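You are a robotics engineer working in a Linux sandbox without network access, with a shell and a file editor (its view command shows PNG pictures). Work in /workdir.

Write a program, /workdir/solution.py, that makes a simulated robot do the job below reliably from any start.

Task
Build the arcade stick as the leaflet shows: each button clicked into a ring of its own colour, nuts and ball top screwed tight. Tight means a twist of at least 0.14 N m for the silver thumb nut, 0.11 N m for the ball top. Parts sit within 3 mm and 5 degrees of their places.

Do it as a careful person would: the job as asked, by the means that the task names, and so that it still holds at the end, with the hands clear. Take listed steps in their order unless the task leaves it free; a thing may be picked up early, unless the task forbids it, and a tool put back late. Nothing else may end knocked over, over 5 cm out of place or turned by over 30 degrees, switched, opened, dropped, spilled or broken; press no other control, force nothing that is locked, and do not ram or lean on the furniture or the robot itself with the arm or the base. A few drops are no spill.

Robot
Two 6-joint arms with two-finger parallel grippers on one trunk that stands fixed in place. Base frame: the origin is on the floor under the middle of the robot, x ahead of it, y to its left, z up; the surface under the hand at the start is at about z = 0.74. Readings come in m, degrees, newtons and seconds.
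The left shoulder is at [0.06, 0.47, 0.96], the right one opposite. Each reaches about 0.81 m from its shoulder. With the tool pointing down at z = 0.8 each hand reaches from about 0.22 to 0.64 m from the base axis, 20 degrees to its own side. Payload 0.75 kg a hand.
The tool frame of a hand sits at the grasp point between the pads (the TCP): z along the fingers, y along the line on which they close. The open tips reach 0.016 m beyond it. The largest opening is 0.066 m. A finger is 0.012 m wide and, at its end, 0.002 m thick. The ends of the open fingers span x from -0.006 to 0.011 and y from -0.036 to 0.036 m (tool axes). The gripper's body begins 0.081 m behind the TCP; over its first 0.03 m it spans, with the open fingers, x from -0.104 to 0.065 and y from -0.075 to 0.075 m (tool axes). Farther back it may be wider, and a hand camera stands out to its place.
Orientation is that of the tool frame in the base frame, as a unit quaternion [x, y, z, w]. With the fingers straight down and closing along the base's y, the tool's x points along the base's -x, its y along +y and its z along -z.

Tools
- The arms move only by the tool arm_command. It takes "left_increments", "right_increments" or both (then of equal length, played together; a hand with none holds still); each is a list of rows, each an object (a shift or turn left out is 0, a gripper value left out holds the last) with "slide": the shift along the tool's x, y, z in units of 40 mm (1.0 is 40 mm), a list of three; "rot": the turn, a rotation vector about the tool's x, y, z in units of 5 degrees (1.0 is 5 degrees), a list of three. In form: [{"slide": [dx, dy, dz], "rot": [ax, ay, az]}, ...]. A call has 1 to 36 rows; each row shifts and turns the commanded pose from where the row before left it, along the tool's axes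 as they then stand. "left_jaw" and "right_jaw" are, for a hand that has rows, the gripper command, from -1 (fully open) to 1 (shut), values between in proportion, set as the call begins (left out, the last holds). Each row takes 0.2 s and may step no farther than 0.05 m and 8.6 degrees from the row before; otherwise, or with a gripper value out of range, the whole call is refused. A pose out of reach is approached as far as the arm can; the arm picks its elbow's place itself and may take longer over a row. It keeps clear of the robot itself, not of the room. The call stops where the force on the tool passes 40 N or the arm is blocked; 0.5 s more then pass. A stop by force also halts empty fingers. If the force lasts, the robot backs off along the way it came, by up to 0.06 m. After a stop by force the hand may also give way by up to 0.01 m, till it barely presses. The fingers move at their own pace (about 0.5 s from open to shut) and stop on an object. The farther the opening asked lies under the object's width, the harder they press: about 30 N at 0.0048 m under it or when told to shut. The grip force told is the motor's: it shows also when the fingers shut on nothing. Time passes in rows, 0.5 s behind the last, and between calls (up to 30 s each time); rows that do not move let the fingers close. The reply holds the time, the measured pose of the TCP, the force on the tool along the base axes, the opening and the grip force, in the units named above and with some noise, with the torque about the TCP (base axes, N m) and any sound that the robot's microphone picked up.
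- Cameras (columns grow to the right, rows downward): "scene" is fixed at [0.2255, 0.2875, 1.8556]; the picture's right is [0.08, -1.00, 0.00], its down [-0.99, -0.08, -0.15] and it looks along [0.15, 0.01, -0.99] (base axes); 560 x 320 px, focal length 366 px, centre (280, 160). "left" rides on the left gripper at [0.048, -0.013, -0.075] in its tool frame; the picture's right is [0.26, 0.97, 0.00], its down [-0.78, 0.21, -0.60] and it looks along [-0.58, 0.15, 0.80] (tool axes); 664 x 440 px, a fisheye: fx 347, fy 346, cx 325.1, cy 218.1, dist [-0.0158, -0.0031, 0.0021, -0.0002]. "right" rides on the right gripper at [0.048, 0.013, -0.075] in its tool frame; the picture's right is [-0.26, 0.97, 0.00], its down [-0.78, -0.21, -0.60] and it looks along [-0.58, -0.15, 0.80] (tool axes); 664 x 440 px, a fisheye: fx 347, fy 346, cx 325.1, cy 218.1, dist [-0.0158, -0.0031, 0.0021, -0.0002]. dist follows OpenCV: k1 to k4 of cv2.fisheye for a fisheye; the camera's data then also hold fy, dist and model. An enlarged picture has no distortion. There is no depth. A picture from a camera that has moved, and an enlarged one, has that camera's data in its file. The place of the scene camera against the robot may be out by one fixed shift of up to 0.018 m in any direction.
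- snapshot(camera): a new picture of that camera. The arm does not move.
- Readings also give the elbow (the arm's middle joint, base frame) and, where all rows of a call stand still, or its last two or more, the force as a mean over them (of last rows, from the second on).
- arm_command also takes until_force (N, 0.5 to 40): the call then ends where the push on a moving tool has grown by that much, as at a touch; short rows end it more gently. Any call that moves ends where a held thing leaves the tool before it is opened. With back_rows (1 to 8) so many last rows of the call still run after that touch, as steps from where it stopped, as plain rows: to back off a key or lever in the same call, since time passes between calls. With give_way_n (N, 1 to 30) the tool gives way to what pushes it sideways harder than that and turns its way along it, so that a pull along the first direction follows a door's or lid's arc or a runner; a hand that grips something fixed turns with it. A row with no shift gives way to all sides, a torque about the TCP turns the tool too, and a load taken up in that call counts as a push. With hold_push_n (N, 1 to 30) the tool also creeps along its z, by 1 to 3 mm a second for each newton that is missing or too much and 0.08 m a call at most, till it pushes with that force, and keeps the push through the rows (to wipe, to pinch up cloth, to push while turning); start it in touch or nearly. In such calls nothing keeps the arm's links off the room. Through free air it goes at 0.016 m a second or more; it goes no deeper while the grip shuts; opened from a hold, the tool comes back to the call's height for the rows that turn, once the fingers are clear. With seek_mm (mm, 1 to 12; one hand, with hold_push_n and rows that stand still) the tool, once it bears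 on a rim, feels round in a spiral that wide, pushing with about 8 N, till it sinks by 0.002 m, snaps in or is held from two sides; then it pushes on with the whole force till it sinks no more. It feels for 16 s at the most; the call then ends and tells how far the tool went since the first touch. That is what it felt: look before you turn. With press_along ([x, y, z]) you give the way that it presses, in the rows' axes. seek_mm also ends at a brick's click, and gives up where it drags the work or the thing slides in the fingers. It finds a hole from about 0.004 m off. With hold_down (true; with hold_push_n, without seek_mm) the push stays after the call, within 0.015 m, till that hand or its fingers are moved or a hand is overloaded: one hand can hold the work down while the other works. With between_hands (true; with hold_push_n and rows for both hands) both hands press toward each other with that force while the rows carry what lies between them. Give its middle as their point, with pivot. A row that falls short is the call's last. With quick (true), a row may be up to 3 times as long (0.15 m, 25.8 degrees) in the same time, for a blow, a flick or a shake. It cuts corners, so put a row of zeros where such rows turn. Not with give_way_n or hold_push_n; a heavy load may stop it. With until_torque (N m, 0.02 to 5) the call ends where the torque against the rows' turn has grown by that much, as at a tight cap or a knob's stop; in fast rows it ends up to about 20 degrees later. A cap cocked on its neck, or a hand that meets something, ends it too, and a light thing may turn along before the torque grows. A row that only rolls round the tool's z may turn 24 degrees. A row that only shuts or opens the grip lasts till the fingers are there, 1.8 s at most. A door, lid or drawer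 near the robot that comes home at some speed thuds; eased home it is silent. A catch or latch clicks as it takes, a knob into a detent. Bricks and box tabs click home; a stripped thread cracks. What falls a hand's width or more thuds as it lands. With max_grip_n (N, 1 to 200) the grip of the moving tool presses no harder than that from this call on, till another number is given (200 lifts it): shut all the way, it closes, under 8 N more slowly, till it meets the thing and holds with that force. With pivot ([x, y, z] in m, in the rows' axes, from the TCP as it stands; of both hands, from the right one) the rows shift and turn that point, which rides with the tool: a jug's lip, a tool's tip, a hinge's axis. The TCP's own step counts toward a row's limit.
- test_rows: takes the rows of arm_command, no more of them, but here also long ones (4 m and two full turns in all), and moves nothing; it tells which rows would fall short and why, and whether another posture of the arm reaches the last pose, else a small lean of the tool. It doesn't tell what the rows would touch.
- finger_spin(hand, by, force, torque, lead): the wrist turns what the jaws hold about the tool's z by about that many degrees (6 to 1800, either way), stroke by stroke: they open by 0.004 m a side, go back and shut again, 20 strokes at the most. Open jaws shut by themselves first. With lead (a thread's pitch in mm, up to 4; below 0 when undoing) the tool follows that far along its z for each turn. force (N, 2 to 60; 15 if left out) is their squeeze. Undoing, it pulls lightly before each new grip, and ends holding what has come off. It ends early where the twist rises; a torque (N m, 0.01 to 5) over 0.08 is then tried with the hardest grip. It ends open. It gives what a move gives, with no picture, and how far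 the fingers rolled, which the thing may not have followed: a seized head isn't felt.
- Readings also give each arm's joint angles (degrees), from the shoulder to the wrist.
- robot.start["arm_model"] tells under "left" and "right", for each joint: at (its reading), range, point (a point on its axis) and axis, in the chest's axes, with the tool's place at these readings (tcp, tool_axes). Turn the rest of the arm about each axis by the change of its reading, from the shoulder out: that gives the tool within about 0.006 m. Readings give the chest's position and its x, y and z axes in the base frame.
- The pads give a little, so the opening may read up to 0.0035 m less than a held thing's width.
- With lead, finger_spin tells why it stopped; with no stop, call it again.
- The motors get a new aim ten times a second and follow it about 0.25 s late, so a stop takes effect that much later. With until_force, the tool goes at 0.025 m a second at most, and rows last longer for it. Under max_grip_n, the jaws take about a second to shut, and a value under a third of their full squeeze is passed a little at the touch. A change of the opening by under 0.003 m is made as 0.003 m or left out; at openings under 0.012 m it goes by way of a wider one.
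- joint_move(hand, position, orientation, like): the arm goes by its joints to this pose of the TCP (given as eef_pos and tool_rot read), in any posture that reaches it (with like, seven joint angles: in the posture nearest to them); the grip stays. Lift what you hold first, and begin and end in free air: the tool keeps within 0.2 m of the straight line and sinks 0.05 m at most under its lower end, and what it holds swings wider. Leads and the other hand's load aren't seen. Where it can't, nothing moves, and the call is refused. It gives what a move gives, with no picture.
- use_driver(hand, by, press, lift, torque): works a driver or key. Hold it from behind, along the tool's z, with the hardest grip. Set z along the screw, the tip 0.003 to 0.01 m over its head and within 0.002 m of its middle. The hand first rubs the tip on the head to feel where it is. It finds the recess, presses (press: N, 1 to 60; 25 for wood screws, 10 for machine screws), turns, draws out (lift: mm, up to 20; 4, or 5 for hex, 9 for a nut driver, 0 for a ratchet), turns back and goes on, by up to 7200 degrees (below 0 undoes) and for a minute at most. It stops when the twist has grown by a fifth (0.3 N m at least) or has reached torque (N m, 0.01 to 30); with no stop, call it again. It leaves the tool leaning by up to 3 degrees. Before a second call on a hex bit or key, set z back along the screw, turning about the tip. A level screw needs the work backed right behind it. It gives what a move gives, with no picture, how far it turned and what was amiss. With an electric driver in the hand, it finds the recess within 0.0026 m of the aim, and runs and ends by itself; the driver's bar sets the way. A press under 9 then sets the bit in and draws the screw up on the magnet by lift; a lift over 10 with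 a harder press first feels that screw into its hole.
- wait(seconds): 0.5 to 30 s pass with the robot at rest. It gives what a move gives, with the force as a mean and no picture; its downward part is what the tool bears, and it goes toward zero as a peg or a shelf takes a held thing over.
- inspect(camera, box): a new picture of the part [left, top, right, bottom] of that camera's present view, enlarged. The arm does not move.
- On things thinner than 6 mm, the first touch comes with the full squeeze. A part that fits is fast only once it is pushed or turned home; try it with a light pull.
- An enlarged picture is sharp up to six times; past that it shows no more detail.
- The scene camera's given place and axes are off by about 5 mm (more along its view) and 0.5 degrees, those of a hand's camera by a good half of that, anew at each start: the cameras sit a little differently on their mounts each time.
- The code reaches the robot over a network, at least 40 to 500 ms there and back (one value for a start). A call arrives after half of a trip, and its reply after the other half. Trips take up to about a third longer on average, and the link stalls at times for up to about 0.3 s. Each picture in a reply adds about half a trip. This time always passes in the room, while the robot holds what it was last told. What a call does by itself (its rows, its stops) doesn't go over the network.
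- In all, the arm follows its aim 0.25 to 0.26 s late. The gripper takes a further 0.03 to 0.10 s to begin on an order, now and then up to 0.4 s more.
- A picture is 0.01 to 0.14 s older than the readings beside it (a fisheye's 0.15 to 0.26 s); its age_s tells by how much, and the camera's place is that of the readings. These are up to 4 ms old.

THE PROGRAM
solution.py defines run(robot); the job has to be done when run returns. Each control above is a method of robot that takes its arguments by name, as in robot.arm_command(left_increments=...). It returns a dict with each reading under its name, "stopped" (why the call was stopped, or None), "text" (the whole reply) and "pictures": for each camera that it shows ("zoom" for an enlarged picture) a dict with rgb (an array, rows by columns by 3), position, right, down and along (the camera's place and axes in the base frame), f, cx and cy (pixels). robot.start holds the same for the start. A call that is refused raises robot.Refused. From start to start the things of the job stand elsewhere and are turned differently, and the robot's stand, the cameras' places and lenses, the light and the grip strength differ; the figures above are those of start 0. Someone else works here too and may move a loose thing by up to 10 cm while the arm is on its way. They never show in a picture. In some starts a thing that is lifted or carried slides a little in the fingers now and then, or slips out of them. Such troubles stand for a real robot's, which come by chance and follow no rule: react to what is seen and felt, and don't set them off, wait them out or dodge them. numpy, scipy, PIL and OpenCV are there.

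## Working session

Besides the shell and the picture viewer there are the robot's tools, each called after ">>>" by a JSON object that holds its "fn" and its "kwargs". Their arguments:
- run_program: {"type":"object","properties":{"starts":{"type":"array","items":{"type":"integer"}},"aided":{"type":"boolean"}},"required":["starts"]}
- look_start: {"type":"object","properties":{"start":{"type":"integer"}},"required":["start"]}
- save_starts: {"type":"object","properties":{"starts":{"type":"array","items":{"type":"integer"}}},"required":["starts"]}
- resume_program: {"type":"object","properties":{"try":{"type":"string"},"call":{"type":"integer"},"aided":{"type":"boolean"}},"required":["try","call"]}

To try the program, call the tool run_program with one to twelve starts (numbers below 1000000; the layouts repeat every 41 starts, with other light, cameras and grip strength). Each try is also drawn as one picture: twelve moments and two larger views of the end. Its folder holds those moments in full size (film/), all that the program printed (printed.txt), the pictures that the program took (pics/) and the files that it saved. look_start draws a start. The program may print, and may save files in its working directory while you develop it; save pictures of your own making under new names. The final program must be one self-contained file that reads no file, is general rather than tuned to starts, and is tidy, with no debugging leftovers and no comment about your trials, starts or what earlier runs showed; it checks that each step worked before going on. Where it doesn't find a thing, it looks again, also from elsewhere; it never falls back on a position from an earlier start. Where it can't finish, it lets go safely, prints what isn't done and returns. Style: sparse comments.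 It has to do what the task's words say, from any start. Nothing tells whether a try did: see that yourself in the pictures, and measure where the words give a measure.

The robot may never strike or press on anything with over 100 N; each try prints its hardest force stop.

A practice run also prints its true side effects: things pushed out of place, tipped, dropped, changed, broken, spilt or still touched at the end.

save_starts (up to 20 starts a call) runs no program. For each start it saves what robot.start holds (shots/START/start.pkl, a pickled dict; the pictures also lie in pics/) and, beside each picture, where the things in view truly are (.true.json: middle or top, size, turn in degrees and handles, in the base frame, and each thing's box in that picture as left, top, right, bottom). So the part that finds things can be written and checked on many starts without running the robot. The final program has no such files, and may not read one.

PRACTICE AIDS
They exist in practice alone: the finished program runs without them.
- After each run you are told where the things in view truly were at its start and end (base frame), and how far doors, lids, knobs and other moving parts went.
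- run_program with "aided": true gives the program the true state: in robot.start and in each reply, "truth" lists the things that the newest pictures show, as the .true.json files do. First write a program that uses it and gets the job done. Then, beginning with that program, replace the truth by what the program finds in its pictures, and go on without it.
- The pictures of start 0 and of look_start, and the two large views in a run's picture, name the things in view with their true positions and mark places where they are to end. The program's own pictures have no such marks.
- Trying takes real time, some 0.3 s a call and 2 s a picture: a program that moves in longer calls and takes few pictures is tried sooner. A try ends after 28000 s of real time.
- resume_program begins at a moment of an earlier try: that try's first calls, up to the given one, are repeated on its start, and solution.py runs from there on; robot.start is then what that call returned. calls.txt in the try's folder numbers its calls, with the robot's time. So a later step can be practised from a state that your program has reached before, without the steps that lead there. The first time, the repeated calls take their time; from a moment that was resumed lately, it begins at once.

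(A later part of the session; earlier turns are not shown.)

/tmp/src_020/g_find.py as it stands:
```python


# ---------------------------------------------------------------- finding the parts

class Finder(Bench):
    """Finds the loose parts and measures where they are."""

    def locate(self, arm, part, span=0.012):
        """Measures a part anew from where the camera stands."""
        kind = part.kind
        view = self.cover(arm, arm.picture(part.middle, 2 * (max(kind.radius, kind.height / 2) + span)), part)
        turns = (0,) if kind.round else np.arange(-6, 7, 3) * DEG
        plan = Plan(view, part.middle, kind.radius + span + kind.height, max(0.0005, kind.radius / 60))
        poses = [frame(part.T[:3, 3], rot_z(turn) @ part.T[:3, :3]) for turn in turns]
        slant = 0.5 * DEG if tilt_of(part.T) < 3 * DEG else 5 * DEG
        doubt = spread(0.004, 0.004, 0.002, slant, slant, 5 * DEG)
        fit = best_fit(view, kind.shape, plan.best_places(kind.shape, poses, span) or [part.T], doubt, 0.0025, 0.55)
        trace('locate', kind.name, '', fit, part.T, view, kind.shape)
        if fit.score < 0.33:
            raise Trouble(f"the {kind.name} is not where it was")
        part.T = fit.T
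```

```bash
cd /workdir; cat src/a_geom.py src/e_arm.py
```

```text
"""Builds the arcade stick with two soft arms, guided by model fits in the cameras' pictures."""
import contextlib
import functools
import itertools

import cv2
import numpy as np
from scipy import ndimage
from scipy.linalg import block_diag
from scipy.spatial import ConvexHull
from scipy.spatial.transform import Rotation

MM = 1e-3
DEG = np.pi / 180
UP = np.array([0.0, 0.0, 1.0])
DOWN = np.diag([-1.0, 1.0, -1.0])
HANDS = ("left", "right")


# ---------------------------------------------------------------- geometry

def unit(v):
    v = np.asarray(v, float)
    return v / np.maximum(np.linalg.norm(v, axis=-1, keepdims=True), 1e-12)


def norm(v):
    return float(np.linalg.norm(v))


def rot(vector):
    return cv2.Rodrigues(np.asarray(vector, float))[0]


def rotvec(R):
    return Rotation.from_matrix(R[:3, :3]).as_rotvec()


def rot_y(a):
    c, s = np.cos(a), np.sin(a)
    return np.array([[c, 0, s], [0, 1, 0], [-s, 0, c]])


def rot_z(a):
    c, s = np.cos(a), np.sin(a)
    return np.array([[c, -s, 0], [s, c, 0], [0, 0, 1]])


def wrap(a, period=2 * np.pi):
    return (a + period / 2) % period - period / 2


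def frame(p=(0, 0, 0), R=None):
    T = np.eye(4)
    T[:3, 3] = p
    if R is not None:
        T[:3, :3] = R
    return T


def inv(T):
    return frame(-T[:3, :3].T @ T[:3, 3], T[:3, :3].T)


def apply(T, P):
    return np.asarray(P, float) @ T[:3, :3].T + T[:3, 3]


def nudged(T, step):
    """T shifted by step[:3] and turned about its own origin by step[3:], in outer axes."""
    return frame(T[:3, 3] + step[:3], rot(step[3:]) @ T[:3, :3])


def gap(T, T0):
    """The step that nudges T0 onto T."""
    return np.r_[T[:3, 3] - T0[:3, 3], rotvec(T[:3, :3] @ T0[:3, :3].T)]


def lifted(T, height):
    return frame(T[:3, 3] + height * UP, T[:3, :3])


def backed(T, distance):
    return T @ frame([0, 0, -distance])


def yaw_of(T):
    return np.arctan2(T[1, 0] - T[0, 1], T[0, 0] + T[1, 1])


def tilt_of(T):
    return np.arccos(np.clip(T[2, 2], -1, 1))


def lean_of(tool):
    return np.pi - tilt_of(tool)


def swing(a, b):
    """The shortest rotation that takes direction a to direction b."""
    axis = np.cross(a, b)
    if norm(axis) < 1e-9:
        axis = np.cross(a, [0.36, 0.48, 0.8])
    return rot(unit(axis) * np.arctan2(norm(np.cross(a, b)), np.dot(a, b)))


def skew(v):
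    return np.array([[0, -v[2], v[1]], [v[2], 0, -v[0]], [-v[1], v[0], 0]])


def spread(*sigmas):
    return np.diag(np.square(sigmas))


def camera_frame(picture):
    axes = np.c_[picture["right"], picture["down"], picture["along"]]
    return frame(picture["position"], Rotation.from_matrix(axes).as_matrix())


def tool_frame(reply, hand):
    return frame(reply[hand + "_eef_pos"], Rotation.from_quat(reply[hand + "_tool_rot"]).as_matrix())


def ring(count):
    a = np.arange(count) * 2 * np.pi / count
    return np.c_[np.cos(a), np.sin(a), np.zeros(count)]


def grid(*axes):
    return np.array(list(itertools.product(*axes)), float)


# ---------------------------------------------------------------- the arms

_, SHOULDER, ELBOW, _, BEND, ROLL = np.eye(6)
WRIST = np.array([0, 0, 0, 1, 1, 1])


class Trouble(Exception):
    """A step that did not work out."""


class Arm:
    """Moves one arm in true coordinates, making up for the droop and the friction of its joints."""

    DROOP = np.array([0, 0.17, 0.13, 0.1, 0.3, 0]) * DEG
    FRICTION = np.array([0.1, 0.06, 0.3, 0.11, 0.1, 0.12]) * DEG
    LOAD_FRICTION = np.array([0, 0.08, 0, 0, 0, 0]) * DEG
    OPEN = 0.066

    def __init__(self, robot, hand):
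        self.robot, self.hand = robot, hand
        self.chain = Chain(robot.start, hand)
        self.lens = robot.start["pictures"][hand]
        self.geometry = Geometry(self.chain, inv(tool_frame(robot.start, hand)) @ camera_frame(self.lens))
        self.parked = False
        self.held = self.grasp = self.grip = self.pressed = None
        self.slack, self.borne, self.heard, self.mat_tints = np.zeros(6), 0.0, "", []
        self.note(robot.start)

    def note(self, reply):
        self.reply, self.stopped = reply, reply.get("stopped")
        self.q = self.chain.read(reply)
        self.width = reply[self.hand + "_gripper_width"]
        self.lift = reply[self.hand + "_wrist_force"][2]
        self.twist = -float(tool_frame(reply, self.hand)[:3, 2] @ reply[self.hand + "_ft_torque"])
        self.heard += reply.get("heard") or ""

    @property
    def load(self):
        return self.held.kind.mass if self.held else 0.0

    @property
    def T(self):
        return self.geometry.tool(self.q, self.load)

    @property
    def empty(self):
        """Whether the fingers have closed on what they should be holding."""
        return self.width < self.grasp.width - 0.006

    @property
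    def aim(self):
        return self.q if self.pressed is None else self.pressed

    def strain(self, q, load):
        """By how many N m the shoulder's load is above what it lifts with ease."""
        return self.chain.gravity(q, load)[1] - 11.0

    def body(self, opening=0.0):
        """Points on the hand and on what it holds, in the tool's axes."""
        points = hand_points(max(self.width, opening))
        return np.vstack([points, apply(self.grip, self.held.kind.points)]) if self.held else points

    def joints(self, T):
        q = self.geometry.joints(T, self.load)
        if q is None:
            raise Trouble("a pose is out of reach")
        return q

    def spare_reach(self, T):
        wrist = T[..., :3, 3] - self.chain.hand * T[..., :3, 2]
        span = norm(self.chain.upper) + self.chain.fore
        return span - np.linalg.norm(wrist - apply(self.geometry.base, self.chain.shoulder), axis=-1)

    def within_reach(self, T):
        """T, drawn toward the shoulder as far as it has to be."""
        inward = unit((self.chain.shoulder - T[:3, 3]) * [1, 1, 0])
        return frame(T[:3, 3] + 1.3 * max(0.0, 0.004 - self.spare_reach(T)) * inward, T[:3, :3])

    def motors(self, q, load):
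        return q - self.DROOP * self.chain.gravity(q, load)

    def play(self, q):
        return self.FRICTION + self.LOAD_FRICTION * np.abs(self.chain.gravity(q, self.load))

    def lose_track(self):
        self.slack, self.pressed, self.borne = np.zeros(6), None, self.load

    def send(self, rows, opening=None, **options):
        if opening is not None:
            options[self.hand + "_jaw"] = float(np.clip(1 - 2 * opening / self.OPEN, -1, 1))
        for first in range(0, len(rows), 36):
            self.note(self.robot.arm_command(**{self.hand + "_increments": rows[first:first + 36]}, **options))
            if self.stopped:
                self.lose_track()
                return False
        return True

    def follow(self, way, rest=0, push=None, ease=False, **options):
        """Sends a row for each of the joint readings on the way; False if the call was stopped.

        With a `push` in newtons the way's end stays the aim, reached or not, and the hand bears down that much
        more. With `ease` the joints end in the middle of their play."""
        motors = self.motors(self.aim, self.borne)
        rows, aim = [], self.chain.forward(motors + self.play(motors) * self.slack)
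        limit = 2.9 if options.get("quick") else 0.97
        loads = np.linspace(self.borne, self.load - (push or 0) / 9.81, len(way) + 1)[1:]
        for q, load in zip(way, loads if push else np.full(len(way), self.load)):
            motors, before = self.motors(q, load), motors
            self.slack = np.clip(self.slack + (motors - before) / (0.03 * DEG), -1, 1) * (not ease)
            step = gap(self.chain.forward(motors + self.play(motors) * self.slack), aim)
            parts = int(max(norm(step[:3]) / 0.05, norm(step[3:]) / (8.6 * DEG)) / limit) + 1
            for _ in range(parts):
                R, aim = aim[:3, :3], nudged(aim, step / parts)
                rows.append({"slide": (step[:3] @ R / parts / 0.04).tolist(),
                             "rot": (step[3:] @ R / parts / (5 * DEG)).tolist()})
        self.pressed, self.borne, self.parked = None if push is None else way[-1], loads[-1], False
        return self.send(rows + [{"slide": [0, 0, 0]}] * rest, **options)

    def way(self, poses, stride=0.02, turn=8 * DEG, q=None):
        """Joint readings from here through the poses, with a soft start and a halt at each."""
        way, q = [], self.q if q is None else q
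        for T in poses:
            goal = self.joints(T)
            step = gap(self.chain.forward(goal), self.chain.forward(q))
            size = max(norm(step[:3]) / stride, norm(step[3:]) / turn, abs(goal[5] - q[5]) / turn)
            shares = np.r_[0.4, np.ones(int(size)), 0.4].cumsum() if size > 0.4 else np.ones(1)
            way += self.chain.between(q, goal, shares / shares[-1])[:-1] + [goal] * (1 + (size > 1))
            q = goal
        return way

    def go(self, *poses, stride=0.02, **options):
        if not self.follow(self.way(poses, stride), **options):
            raise Trouble(f"the {self.hand} arm was stopped: {self.stopped}")

    def glide(self, q, rows, **options):
        return self.follow(list(np.linspace(self.aim, q, rows + 1)[1:]), **options)

    def set_fingers(self, opening, **options):
        self.send([{"slide": [0, 0, 0]}] * 3, opening, **options)

    def slopes(self, point):
        """How a point on the tool shifts and how the tool turns about the vertical with each joint."""
        return self.chain.jacobian(self.geometry.true_joints(self.q, self.load), point)[[0, 1, 2, 5]]

    def fine_step(self, point, miss):
        """The change of the shoulder's pitch and of the wrist that makes up for a small miss."""
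        step, joints = np.zeros(6), [1, 3, 4, 5]
        step[joints] = np.linalg.solve(self.slopes(point)[:, joints], miss[[0, 1, 2, 5]])
        return step * (np.abs(step) > 0.08 * DEG)

    def settle(self, T, ride, across, along, radius=0.0):
        """Brings a frame that rides with the tool to T; the last bit is left to the joints that stick least."""
        for _ in range(6):
            now = self.T @ ride
            miss = gap(T, now)
            if abs(miss[2]) > 0.008 or norm(miss[:2]) > 0.004 or norm(miss[3:5]) * max(radius, 0.07) > 0.002:
                self.go(T @ inv(ride), stride=0.012)
            elif abs(miss[2]) > along:
                self.follow([self.q + self.fine_step(now[:3, 3], miss)])
            elif norm(miss[:2]) + abs(miss[5]) * radius > across:
                self.follow([self.q + 0.85 * self.fine_step(now[:3, 3], miss * [1, 1, 0, 0, 0, 1]) * WRIST])
            else:
                return True
        return False

    def line_up(self, T, ride, across, radius):
        """Sets the wrist so that the shoulder alone can lower a frame to T; by how much it will miss."""
        for left in range(4, -1, -1):
            now = self.T @ ride
            miss, drop = gap(T, now), self.slopes(now[:3, 3])[:, 1]
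            rest = miss[[0, 1, 2, 5]] - drop * miss[2] / drop[2]
            if not left or norm(rest[:2]) + abs(rest[3]) * radius < across:
                return -rest[:2]
            self.follow([self.q + 0.85 * self.fine_step(now[:3, 3], miss) * WRIST])

    def shoulder_step(self, height):
        return SHOULDER * height / self.slopes(self.T[:3, 3])[2, 1]

    def dip(self, depth):
        """Lowers the aim by the shoulder alone."""
        return self.glide(self.aim + self.shoulder_step(-depth), 2, push=0)

    def rise(self, height):
        """Stops pressing and lifts the tool by the shoulder alone."""
        return self.follow([np.where(SHOULDER, self.q, self.aim) + self.shoulder_step(height)])

    @property
    def roll(self):
        """The last joint's angle, clockwise as seen from the wrist."""
        return self.chain.side * self.aim[5]

    def stance(self, point, spare=0.006):
        """The most upright way in which the tool gets to a point."""
        outward = point - self.chain.shoulder
        for lean in np.arange(0, 50, 1.5) * DEG:
            R = rot_z(np.arctan2(outward[1], outward[0])) @ rot_y(-lean) @ DOWN
            if self.spare_reach(backed(frame(point, R), 0.01)) > spare:
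                break
        return R

    def turn(self, angle, **options):
        """Rolls the hand by its last joint alone."""
        goal = self.aim + ROLL * self.chain.side * angle
        return self.glide(goal, int(abs(angle) / (22 * DEG)) + 1, quick=True, **options)

    def press(self, T, push, stride=0.004):
        """Goes to T or as near as it can get, and bears down."""
        way = self.way([T], stride, q=self.pressed)
        return self.follow(way + way[-1:] * int(1 + push / 8), 1, push)

    def relax(self):
        self.follow([self.q], ease=True)

    def picture(self, point=None, size=0.0):
        """A view from the hand's camera: all of it, or an enlarged square round a point."""
        camera = self.T @ self.geometry.mount
        if point is None:
            reply = self.robot.snapshot(camera=self.hand)
        else:
            reply = self.robot.inspect(camera=self.hand, box=View(self.lens, camera).box_round(point, size))
        self.heard += reply.get("heard") or ""
        view = View(reply["pictures"][self.hand if point is None else "zoom"], camera)
        view.posture = self.q, self.load
        return view

    def tints(self, rgb):
        """Tints in this hand's pictures, against the mat's."""
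        return tint(rgb) - np.median(self.mat_tints, 0)
```

```bash
cd /workdir; cat src/f_bench.py
```

```text
# ---------------------------------------------------------------- the bench

class Part:
    """A part as last seen; once it is built in, `seat` is its place in the case's axes."""

    def __init__(self, kind, T, colour=None):
        self.kind, self.T, self.colour, self.seat = kind, T, colour, None

    @property
    def middle(self):
        return apply(self.T, self.kind.height / 2 * UP)


class Terrain:
    """Heights over the bench, with every solid grown sideways by a margin."""

    CELL, CORNER, SIZE = 0.002, np.array([-0.2, -1.1]), (650, 1100)

    def __init__(self, solids, ground, margin):
        heights = np.full(self.SIZE, ground, np.float32)
        for corners in sorted(solids, key=lambda corners: corners[:, 2].max()):
            outline = cv2.convexHull(self.cells(corners)[:, ::-1].copy())
            cv2.fillConvexPoly(heights, outline, max(ground, float(corners[:, 2].max())))
        span = 2 * round(margin / self.CELL) + 1
        self.heights = cv2.dilate(heights, cv2.getStructuringElement(cv2.MORPH_ELLIPSE, (span, span)))

    @classmethod
    def cells(cls, points):
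        return np.round((points[..., :2] - cls.CORNER) / cls.CELL).astype(np.int32)

    @classmethod
    def index(cls, points):
        return tuple(np.moveaxis(np.clip(cls.cells(points), 0, np.array(cls.SIZE) - 1), -1, 0))

    def clearance(self, points):
        return float((points[:, 2] - self.heights[self.index(points)]).min())


class Bench:
    """Both arms, their calibration, the things around them, and safe ways between those."""

    TABLE, MAT = 0.745, 0.008
    WALLS = [grid((-1, 1), (0.625, 1.5), [1]), grid((0.59, 1), (-1.5, 1.5), [1])]

    def __init__(self, robot):
        self.robot = robot
        self.arms = [Arm(robot, hand) for hand in HANDS]
        self.calibration = Calibration(arm.geometry for arm in self.arms)
        self.case = self.site = None
        self.parts = []
        # Like the walls, in the axes of the case's first site; till it is found, all that the stand may cover.
        self.easels = [frame([0.21, y, -0.01]) for y in (-0.15, 0.14)]

    @property
    def ground(self):
        return self.case.T[2, 3] - 0.002 if self.case else self.TABLE

    @property
    def lid(self):
        """The panel, once it lies on the case."""
        return next((part for part in self.parts if part.kind is PANEL and part.seat is not None), None)

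    def loose(self, kind=None, colour=None):
        held = [arm.held for arm in self.arms]
        return [part for part in self.parts if part.seat is None and part not in held
                and kind in (None, part.kind) and colour in (None, part.colour)]

    def things(self, without=None):
        held = [arm.held for arm in self.arms]
        things = [(part.kind.shape, part.T) for part in self.parts if part is not without and part not in held]
        return things + ([(CASE, self.case.T)] if self.case and without is not self.case else [])

    def terrain(self, margin, without=None, ground=None, trunk=0.152):
        solids = [apply(T, solid.corners) for shape, T in self.things(without) for solid in shape.solids]
        fixed = self.WALLS + [apply(T, step) for T in self.easels for step in EASEL_STEPS]
        solids += [apply(self.site, corners) for corners in fixed] if self.case else []
        return Terrain(solids + [grid((-0.2, trunk), (-0.55, 0.55), [1.2])], ground or self.ground, margin)

    def travel(self, arm, T, opening=None, headroom=0.012):
        """Up as far as needed, across, and down to T."""
        for other in self.arms:
            if other is not arm and not other.parked and T is not None:
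                self.travel(other, None)
        home = frame([0.275, arm.chain.shoulder[1] * (0.95 if arm.hand == "left" else 0.8), 1.0], DOWN)
        goal, start = home if T is None else arm.within_reach(T), arm.T
        opening = None if arm.held else opening
        body, terrain = arm.body(opening or 0), self.terrain(headroom, trunk=0.115)
        if norm(gap(goal, start)[:2]) > 0.03:
            tallest = LEVER.height if self.loose(LEVER) and not arm.held else BALL.height
            terrain.heights = np.maximum(terrain.heights, self.ground + tallest)
        floor = min(start[2, 3], goal[2, 3]) if self.case else 1.0
        for via, height in itertools.product(([], [home]), floor + np.arange(0, 0.3, 0.012)):
            poses = [arm.within_reach(lifted(P, max(0.0, height - P[2, 3]))) for P in (start, *via, goal)]
            if any(arm.geometry.joints(P) is None for P in poses[1:]):
                continue
            if arm.geometry.joints(poses[0]) is None:
                poses = poses[1:]
            across = arm.way(poses[1:], 0.012, 6 * DEG, arm.joints(poses[0])) or [arm.joints(poses[0])]
            if all(terrain.clearance(apply(arm.geometry.tool(q), body)) > headroom for q in across):
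                break
        else:
            raise Trouble("no free way")
        ends = [P for P, near in ((poses[0], start), (poses[-1], goal)) if norm(gap(P, near)) > 0.001]
        poses = [P for P in poses if any(P is end for end in ends) or not (P is poses[0] or P is poses[-1])] + [goal]
        heavy = arm.load > 0.15
        stride, turn = (0.02, 8 * DEG) if heavy else (0.03, 14 * DEG) if arm.held else (0.05, 18 * DEG)
        if not arm.follow(arm.way(poses, stride, turn), 1, opening=opening, quick=not heavy):
            raise Trouble(f"the {arm.hand} arm was stopped on its way: {arm.stopped}")
        arm.parked = T is None

    def viewpoints(self, arm, point, distance):
        """Poses from which the camera sees a point between the fingers, with the sight line's lean and the joints."""
        sight = DOWN @ unit([-0.45, -0.12 * arm.chain.side, 0.88])
        terrain, body = self.terrain(0.04), hand_points(arm.OPEN)[::3]
        outward = unit((point - arm.chain.shoulder) * [1, 1, 0])
        leans = [(0, 0)] + list(itertools.product((15, 30, 45, 60), (0, -45, 45, -100, 100, 180)))
        for (lean, side), turn in itertools.product(np.array(leans) * DEG, np.arange(0, 360, 20) * DEG):
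            along = np.sin(lean) * rot_z(side) @ outward - np.cos(lean) * UP
            R = swing(-UP, along) @ rot_z(turn) @ swing(sight, -UP) @ DOWN
            T = frame(point - along * distance / np.cos(lean) ** 0.7 - R @ arm.geometry.mount[:3, 3], R)
            if R[2, 2] < -0.6 and T[0, 3] > 0.22 and arm.chain.side * T[1, 3] < 0.1:
                q = arm.geometry.joints(T, spare=0.015)
                if q is not None and abs(q[3]) < 55 * DEG and terrain.clearance(apply(T, body)) > 0.04:
                    yield T, lean, q

    def look_at(self, arm, point, distance):
        """Takes the camera to a near view of a point from well above."""
        options = list(self.viewpoints(arm, point, distance))
        if options:
            self.travel(arm, min(options, key=lambda o: 4 * o[1] + np.abs(o[2] - arm.q).max())[0], arm.OPEN)
        return bool(options)

    def nearer_arm(self, point):
        return min(self.arms, key=lambda arm: norm(point - arm.chain.shoulder))

    def cover(self, arm, view, without=None):
        """Brings a view up to date with the calibration and with what may hide a thing in it."""
        tool = arm.geometry.tool(*view.posture)
        view.T, view.blockers = tool @ arm.geometry.mount, [(fingers(arm.width, 0.7), tool)] + self.things(without)
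        if arm.held and arm.held is not without:
            view.blockers.append((arm.held.kind.shape, tool @ arm.grip))
        return view

    @staticmethod
    def seek(view, shape, guess, span, turns=(0,), grain=0.002):
        """The best fit of a shape within `span` of a guess."""
        extent = np.abs(shape.samples[:, :2]).max()
        plan = Plan(view, guess[:3, 3] + UP * shape.samples[:, 2].mean(), span + 1.3 * extent, grain)
        poses = [frame(guess[:3, 3], rot_z(turn) @ guess[:3, :3]) for turn in turns]
        doubt = spread(0.02, 0.02, 0.015, 4 * DEG, 4 * DEG, 6 * DEG)
        return best_fit(view, shape, plan.best_places(shape, poses, span) or [guess], doubt, 4 * grain, 0.6, 20)

    def sight(self, arm, view):
        """Fits the case in a view and improves the calibration by it."""
        self.cover(arm, view, self.case)
        doubt = self.calibration.doubt(arm.geometry, view.posture, self.case.T[:3, 3], self.case)
        span = 3 * np.sqrt(np.trace(doubt[:3, :3])) + 0.2 * np.sqrt(doubt[5, 5])
        if span > 0.015:
            fit = self.seek(view, CASE, self.case.T, min(span + 0.01, 0.08), np.arange(-9, 10, 3) * DEG)
        else:
            fit = best_fit(view, CASE, [self.case.T], 4 * doubt, max(span / 2, 0.002), 0.6)
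        trace('sight', arm.hand, 'span %.0f' % (span * 1e3), fit, self.case.T, view, CASE)
        good = fit.score > 0.42 and fit.count > 200
        if good:
            self.calibration.add(arm.geometry, view, fit, self.case)
            self.site = self.case.T
            beside = apply(fit.T, grid((-0.125, -0.11, 0.11), np.linspace(-0.13, 0.13, 9), [0]))
            arm.mat_tints += list(tint(view.sample(view.project(beside[view.sees(beside)]), 2)))
        return good

    def track_case(self, arm, view, T=None, doubt=None, span=0.015):
        """Where a view shows the case, given where it is expected, and the doubt that is left."""
        T = self.case.T if T is None else T
        doubt = spread(1.5 * MM, 1.5 * MM, 1.2 * MM, 0.2 * DEG, 0.2 * DEG, 0.4 * DEG) if doubt is None else doubt
        shape = LID if self.lid else CASE
        fit = best_fit(self.cover(arm, view, self.lid or self.case), shape, [T], doubt, 0.004, 0.55)
        if fit.count > 60 and fit.score < 0.42:
            turns = np.arange(-4, 4.1, 2 * min(1, 0.015 / span)) * DEG * span / 0.015
            fit = max(fit, self.seek(view, shape, T, span, turns), key=lambda fit: fit.score)
        trace('track', arm.hand, '', fit, T, view, shape)
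        if fit.count > 150 and fit.score < 0.3:
            raise Trouble("the case is not where it was")
        if fit.count < 60 or fit.score < 0.42:
            return T, doubt
        self.case.T = frame([*fit.T[:2, 3], self.case.T[2, 3]], rot_z(yaw_of(fit.T)))
        for part in self.parts:
            part.T = part.T if part.seat is None else self.case.T @ part.seat
        return fit.T, np.linalg.inv(np.linalg.inv(doubt) + fit.information) + 2 * Calibration.FLOOR

    def sight_fingers(self, arm):
        view = arm.picture()
        fit = fit_shape(view, fingers(arm.width), arm.T, spread(*[4 * MM] * 3, *[0.3 * DEG] * 3), 0.005)
        trace('fingers', arm.hand, '', fit, arm.T)
        if fit.score > 0.6:
            self.calibration.add(arm.geometry, view, fit)
        return self.cover(arm, view)

    def find_case(self):
        arm = self.arms[0]
        for y, height in ((0.22, 0.42), (0.1, 0.36), (0.33, 0.36), (0.0, 0.42)):
            middle = np.array([0.44, y, self.TABLE])
            self.look_at(arm, middle, height)
            view = self.sight_fingers(arm)
            rough = self.seek(view, CASE, frame(middle), 0.25, np.arange(-12, 13, 4) * DEG, 0.003)
            trace('rough', '', '', rough, frame(middle), view, CASE)
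            view = self.cover(arm, arm.picture(rough.T[:3, 3], 0.36))
            fit = self.seek(view, CASE, rough.T, 0.02, np.arange(-4, 5, 2) * DEG)
            trace('case', '', '', fit, frame(middle), view, CASE)
            if fit.score > 0.5 and fit.count > 250:
                level = frame([*fit.T[:2, 3], self.TABLE], rot_z(yaw_of(fit.T)))
                self.case = Landmark(level, spread(0.05, 0.05, 0.01, 0.05 * DEG, 0.05 * DEG, 10 * DEG))
                self.calibration.add(arm.geometry, view, fit, self.case)
                self.site = self.case.T
                return
        raise Trouble("the case was not found")

    def calibrate(self, arm):
        """Looks at the case from the poses that tell the most about the arm's errors."""
        sighted, tried = 0, []
        for _ in range(14):
            middle = self.case.T[:3, 3] + 0.02 * UP
            options = [o for distance in (0.26, 0.31, 0.36) for o in self.viewpoints(arm, middle, distance)
                       if all(np.abs(o[2] - q).max() > 12 * DEG for q in tried)]

            def worth(option):
                doubt = self.calibration.doubt(arm.geometry, (option[2], 0.0), middle, self.case)
                news = np.linalg.slogdet(doubt)[1] if sighted else 0.0
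                return news - 3 * option[1] - 0.3 * np.abs(option[2] - arm.q).max() + 3 * abs(option[0][1, 0])

            if not options:
                break
            T, _, q = max(options, key=worth)
            tried.append(q)
            self.travel(arm, T, arm.OPEN)
            if sighted < 2:
                self.sight_fingers(arm)
            sighted += self.sight(arm, arm.picture(middle, 0.3))
            if sighted == 7:
                break
        if sighted < 4:
            raise Trouble(f"the {arm.hand} arm could not be calibrated")

    def fit_easel(self, view):
        middle = self.site @ frame([0.25, 0, -0.01])
        poses = [middle @ frame([0, y, 0], rot_z(turn * DEG))
                 for y, turn in grid(np.arange(-0.15, 0.16, 0.05), range(-16, 17, 2))]
        starts = Plan(view, middle[:3, 3], (0.2, 0.5), 0.004).best_places(EASEL, poses, 0.07, 12) or [middle]
        fit = best_fit(view, EASEL, starts, spread(0.02, 0.02, 0.003, 0.5 * DEG, 10 * DEG, 5 * DEG), 0.012)
        sides = np.sum(visible_edges(view, EASEL, fit.T)[0][:, 2] > 0)
        trace('easel', '', 'sides %d' % sides, fit, middle, view, EASEL)
        if fit.score > 0.72 and sides > 18 and fit.count > sides + 25:
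            return inv(self.site) @ frame(fit.T[:3, 3], rot_z(yaw_of(fit.T)))

    def find_easel(self):
        for y in (0.0, 0.12, -0.12):
            point = apply(self.site, [0.18, y, 0])
            arm = self.nearer_arm(point)
            found = self.fit_easel(self.cover(arm, arm.picture())) if self.look_at(arm, point, 0.36) else None
            if found is not None:
                self.easels = [found]
                return
```

```bash
cd /workdir; cat src/g_find.py
```

```text
# ---------------------------------------------------------------- finding the parts

def grown(mask, cells):
    return ndimage.binary_dilation(mask, iterations=cells)


def oddities(tints, seen):
    """Where neither the mat nor the table shows."""
    red, blue = np.moveaxis(tints, -1, 0)
    odd = ((red > 0.105) | (red < -0.22) | (blue > 0.17)) & seen
    return ndimage.binary_fill_holes(odd | ndimage.binary_closing(odd, iterations=2))


class Finder(Bench):
    """Finds the loose parts, keeps their list up to date, and maps the heights of the bare mat and table."""

    def __init__(self, robot):
        super().__init__(robot)
        self.levels = np.full(Terrain.SIZE, np.nan, np.float32)
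        self.strangers, self.focus = [], None

    def missing(self):
        return [kind for kind, count in COUNTS.items() if sum(part.kind is kind for part in self.parts) < count]

    def on_bench(self, points):
        x, y, _ = np.moveaxis(apply(inv(self.site), points), -1, 0)
        return (x > -0.2) & (x < 0.37) & (np.abs(y) < 0.6)

    def on_case(self, point):
        return bool(np.all(np.abs(apply(inv(self.case.T), point)[:2]) < (0.08, 0.13)))

    def level_at(self, spot):
        """The height of the bare ground that is nearest to a spot."""
        for radius in np.arange(0.01, 0.08, 0.004):
            levels = self.levels[Terrain.index(spot + radius * ring(24))]
            if np.isfinite(levels).sum() > 12:
                return np.nanmedian(levels)
        return self.ground

    def notice(self, arm, sure=None):
        """Takes a picture, forgets parts that are gone from it and adds those that are new; the view."""
        view = self.cover(arm, arm.picture())
        loose = [part for part in self.loose() if part.kind is not PANEL]
        view.blockers = [(fingers(arm.width, 1.5), arm.T), (CASE_BLOCK, self.case.T)]
        view.blockers += [(EASEL, self.site @ T) for T in self.easels]
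        view.blockers += [(part.kind.shape, part.T) for part in self.parts if part not in loose]
        height = view.eye[2] - self.ground
        plan = Plan(view, view.eye - UP * (height - 0.008), 1.2 * height, 0.0015)
        seen = plan.seen & self.on_bench(plan.points) & (unit(view.eye - plan.points)[..., 2] > 0.62)
        tints = arm.tints(plan.rgb)
        odd = oddities(tints, seen)
        self.map_ground(plan, seen, odd, tints[..., 1] < -0.14)
        known = np.zeros_like(odd)
        for part in loose:
            patch = plan.silhouette(part.kind.shape, part.T)
            faded = patch.sum() > 40 and seen[patch].mean() > 0.6 and odd[patch & seen].mean() < 0.35
            if faded and part is not sure and self.measure(arm, part, span=0.006).score < part.kind.passing:
                trace('gone', part.kind.name, part.middle)
                self.parts.remove(part)
            else:
                known |= patch
        self.sort_out(arm, plan, seen, odd & ~grown(known, 3))
        return view

    def map_ground(self, plan, seen, odd, table):
        light = np.clip(40 * np.log(plan.rgb.sum(-1) + 24), 0, 255).astype(np.uint8)
        busy = grown(odd | (light < cv2.medianBlur(light, 15) - 12), 1)[seen]
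        level, eye = self.ground - self.MAT * table[seen], plan.view.eye
        rays = plan.points[seen] - eye
        self.levels[Terrain.index(eye + rays * ((level - eye[2]) / rays[:, 2])[:, None])] = np.where(busy, np.nan, level)

    def vacate(self, part):
        """Maps the ground that a part and its shadow have covered."""
        level, reach = self.level_at(part.middle), np.arange(-1, 1, 0.02) * (part.kind.radius + 0.02)
        if apply(part.T, part.kind.corners)[:, 2].min() < level + 0.006:
            cells = Terrain.index(part.middle + grid(reach, reach, [0]))
            self.levels[cells] = np.nan_to_num(self.levels[cells], nan=level)

    def sort_out(self, arm, plan, seen, odd):
        """Goes through the patches that no known part accounts for, the thickest first."""
        for _ in range(30):
            depth = ndimage.distance_transform_edt(odd) * plan.grain
            girth, peak = depth.max(), np.unravel_index(depth.argmax(), depth.shape)
            if girth < 0.0055:
                return
            cores = ndimage.label(depth > 0.7 * girth)[0]
            core = cores == cores[peak]
            patch = (ndimage.distance_transform_edt(~core) * plan.grain < girth) & odd
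            spot, odd = plan.points[core].mean(0), odd & ~grown(patch, 2)
            colour = colour_name(arm.tints(plan.rgb[patch]))
            dark = plan.rgb[patch].mean() < 0.5 * np.median(plan.rgb[grown(patch, 8) & ~patch].mean(-1))
            kinds = [kind for kind in COUNTS if (colour in kind.colours or colour is None and kind in (BOARD, SLEEVE))
                     and 0.62 < girth / kind.girth < 1.65 and not (kind is NUT and dark)
                     and sum(part.kind is kind and part.seat is not None for part in self.parts) < COUNTS[kind]
                     and (kind is not PANEL or PANEL in self.missing())]
            hidden = 1 - seen[grown(patch, 2) & ~patch].mean()
            if PANEL in self.missing() and not colour and not dark and girth > 0.012 and hidden > 0.1:
                kinds = [PANEL]
            tries = sum(norm(spot - other) < 0.01 for other in self.strangers)
            if not kinds or hidden > (0.9 if PANEL in kinds else 0.35) or tries > (hidden < 0.15) * 2:
                continue
            ground = np.r_[spot[:2], self.level_at(spot)]
            part = self.find_panel(arm, plan.view, ground) if PANEL in kinds else self.identify(arm, kinds, ground)
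            trace('patch', ground.round(3), 'girth %.1f' % (girth * 1e3), colour, 'dark' * int(dark), 'hidden %.2f' % hidden, '->', part and part.kind.name)
            if part:
                self.register(part)
                odd &= ~grown(plan.silhouette(part.kind.shape, part.T), 3)
            else:
                self.strangers.append(spot)

    def register(self, part):
        """Adds a part to the list, in place of what it shows to be out of date."""
        kind = part.kind
        for other in self.loose():
            offset = apply(inv(part.T), other.middle)[:2]
            same = other.kind is kind and (COUNTS[kind] == 1 or norm(other.middle - part.middle) < 1.5 * kind.girth)
            if same or not kind.round and np.all(np.abs(offset) < kind.corners[:, :2].max(0)):
                self.parts.remove(other)
        self.parts.append(part)

    def find_panel(self, arm, view, spot):
        guess = frame([*spot[:2], self.ground + 0.02])
        fit = self.seek(self.cover(arm, view), PANEL.shape, guess, 0.15, np.arange(0, 360, 5) * DEG, 0.003)
        trace('panel', '', '', fit, guess, view, PANEL.shape)
        if fit.score > 0.28 and fit.count > 300:
            fit = self.measure(arm, Part(PANEL, fit.T), 2 * DEG)
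            if fit.score > 0.45 and fit.count > 300:
                return Part(PANEL, frame(fit.T[:3, 3], rot_z(yaw_of(fit.T))) if tilt_of(fit.T) < 3 * DEG else fit.T)

    def identify(self, arm, kinds, spot, span=0.014):
        """The part that a closer look at a spot shows, if it is of one of the kinds."""
        extent = max(max(kind.radius, kind.height / 2) for kind in kinds)
        view = self.cover(arm, arm.picture(spot + 0.01 * UP, 2 * (extent + span)))
        plan, best = Plan(view, spot + 0.01 * UP, 2 * extent + span, 0.001), (0.0, None)
        tints = arm.tints(plan.rgb)
        odd = oddities(tints, plan.seen)
        for tipped, kind in itertools.product((False, True), kinds):
            if tipped and (best[0] > 0.17 or not kind.tilts):
                continue
            fit = self.fit_resting(view, kind, spot, span, tipped)
            outline = plan.silhouette(kind.shape, fit.T)
            inside, beside = outline & plan.seen, grown(outline, 5) & ~grown(outline, 2) & plan.seen
            whole = fit.count > 0.6 * len(kind.shape.outline(apply(inv(fit.T), view.eye)))
            if not (whole and inside.any() and beside.any()) or tipped and kind.round and tilt_of(fit.T) < 11 * DEG:
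                continue
            filled = 0.55 if self.on_case(spot) else odd[inside].mean() - odd[beside].mean()
            merit = fit.score - kind.passing - 0.04 * tipped - 0.5 * max(0.0, 0.55 - filled)
            colour = colour_name(tints[inside])
            trace('  ident', kind.name, 'tilt %.0f filled %.2f merit %.2f %s' % (tilt_of(fit.T) / DEG, filled, merit, colour), fit, frame(spot, fit.T[:3, :3]), view, kind.shape)
            if merit > best[0] and colour in kind.colours:
                best = merit, Part(kind, fit.T, colour)
        return best[1]

    def fit_resting(self, view, kind, spot, span, tipped):
        """The best fit of a part that stands, or else lies, within `span` of a spot."""
        span += 0.4 * kind.reach
        plan = Plan(view, spot + 0.01 * UP, span + 1.3 * max(kind.radius, kind.height), kind.shape.pitch * 0.7 * MM)
        if tipped:
            headings = np.arange(0, 360, 15 if kind.round else 8) * DEG
            groups = [[kind.resting(spot, rot_z(heading) @ rot([tilt * DEG, 0, 0]))
                       for heading in headings[:1 if tilt == 180 else None]] for tilt in kind.tilts]
        else:
            spins = [0] if kind.round else np.arange(0, 360 / len(kind.turns), 5) * DEG
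            levels = [spot[2]] if self.on_case(spot) else self.ground + np.array([0, -self.MAT, *kind.stands])
            groups = [[kind.resting(np.r_[spot[:2], level], rot_z(spin)) for spin in spins] for level in levels]
        starts = [T for poses in groups for T in plan.best_places(kind.shape, poses, span) or poses[:1]]
        slant = (10 if tipped else 0.5) * DEG
        return best_fit(view, kind.shape, starts, spread(0.005, 0.005, 0.004, slant, slant, 10 * DEG), 0.003, 0.55, 3)

    def survey(self, enough, near, distance):
        """Looks over the bench from a point outward, till it has seen enough."""
        spots = apply(self.site, grid(np.arange(-0.18, 0.36, 0.04), np.arange(-0.56, 0.57, 0.04), [0]))
        spots, self.strangers = spots[self.on_bench(spots)], []
        while not enough():
            spots = spots[self.terrain(0.002).heights[Terrain.index(spots)] < self.ground + 0.02]
            if not len(spots):
                break
            apart = np.linalg.norm(spots[:, None] - spots, axis=-1)
            x, y, _ = np.abs(apply(inv(self.site), spots)).T
            worth = (apart < 0.35 * distance) @ np.where((x < 0.2) & (y < 0.46), 1, 0.15)
            best = np.argmax(np.log(worth) - np.linalg.norm((spots - near)[:, :2], axis=1) / 0.2)
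            near, done = spots[best], apart[best] < 0.045
            arm = self.nearer_arm(near)
            if self.look_at(arm, near, distance):
                view = self.notice(arm)
                clear = np.mean([view.sees(spots + 0.035 * side) for side in ring(8)], 0) > 0.7
                done |= clear & view.sees(spots) & (unit(view.eye - spots)[:, 2] > 0.72)
            trace('survey', arm.hand, apply(inv(self.site), near).round(2), 'left', (~done).sum(), [k.name for k in self.missing()])
            spots = spots[~done]

    def search_case(self, kind, near):
        """Looks for a part that has fallen into the case or onto the panel."""
        level = PANEL_TOP if self.lid else FLOOR
        spots = apply(self.case.T, grid((-52, 0, 52), (-104, -52, 0, 52, 104), [level]) * MM)
        for spot in sorted(spots, key=lambda spot: norm(spot - near)):
            arm = self.nearer_arm(spot)
            part = self.look_at(arm, spot, 0.22) and self.identify(arm, [kind], spot, 0.036)
            if part and all(norm((other.middle - part.middle)[:2]) > 0.014 for other in self.parts
                            if other.kind.round or other.kind is kind):
                return self.register(part)

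    def measure(self, arm, part, slant=0.5 * DEG, span=0.012):
        """Fits a part anew from where the camera stands."""
        kind = part.kind
        view = self.cover(arm, arm.picture(part.middle, 2 * (max(kind.radius, kind.height / 2) + span)), part)
        turns = (0,) if kind.round else np.arange(-6, 7, 3) * DEG
        plan = Plan(view, part.middle, kind.radius + span + kind.height, kind.shape.pitch * 0.7 * MM)
        poses = [frame(part.T[:3, 3], rot_z(turn) @ part.T[:3, :3]) for turn in turns]
        slant = slant if tilt_of(part.T) < 3 * DEG else 5 * DEG
        doubt = spread(0.004, 0.004, 0.003, slant, slant, 5 * DEG)
        fit = best_fit(view, kind.shape, plan.best_places(kind.shape, poses, span) + [part.T], doubt, 0.0025, 0.55)
        trace('measure', kind.name, '', fit, part.T, view, kind.shape)
        return fit

    def confirm(self, arm, part):
        """Brings a part's place, and what lies round it, up to date from a hand that hovers over it."""
        fit = self.measure(arm, part, span=0.03 if part.kind is WEIGHT else 0.012)
        if fit.score < part.kind.passing:
            self.parts.remove(part)
            self.strangers = []
            self.notice(arm)
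            raise Trouble(f"the {part.kind.name} is not where it was")
        part.T = fit.T
        self.notice(arm, part)
        if part not in self.parts:
            raise Trouble(f"the {part.kind.name} shows in two places")

    def review(self, part):
        """Forgets a part, and looks afresh at where it was and at the ground between the arms."""
        self.parts.remove(part)
        self.strangers, self.focus = [], part.middle
        for spot in (part.middle, np.array([0.3, 0, self.ground])):
            arm = self.nearer_arm(spot)
            if self.look_at(arm, spot, 0.25):
                self.notice(arm)
```

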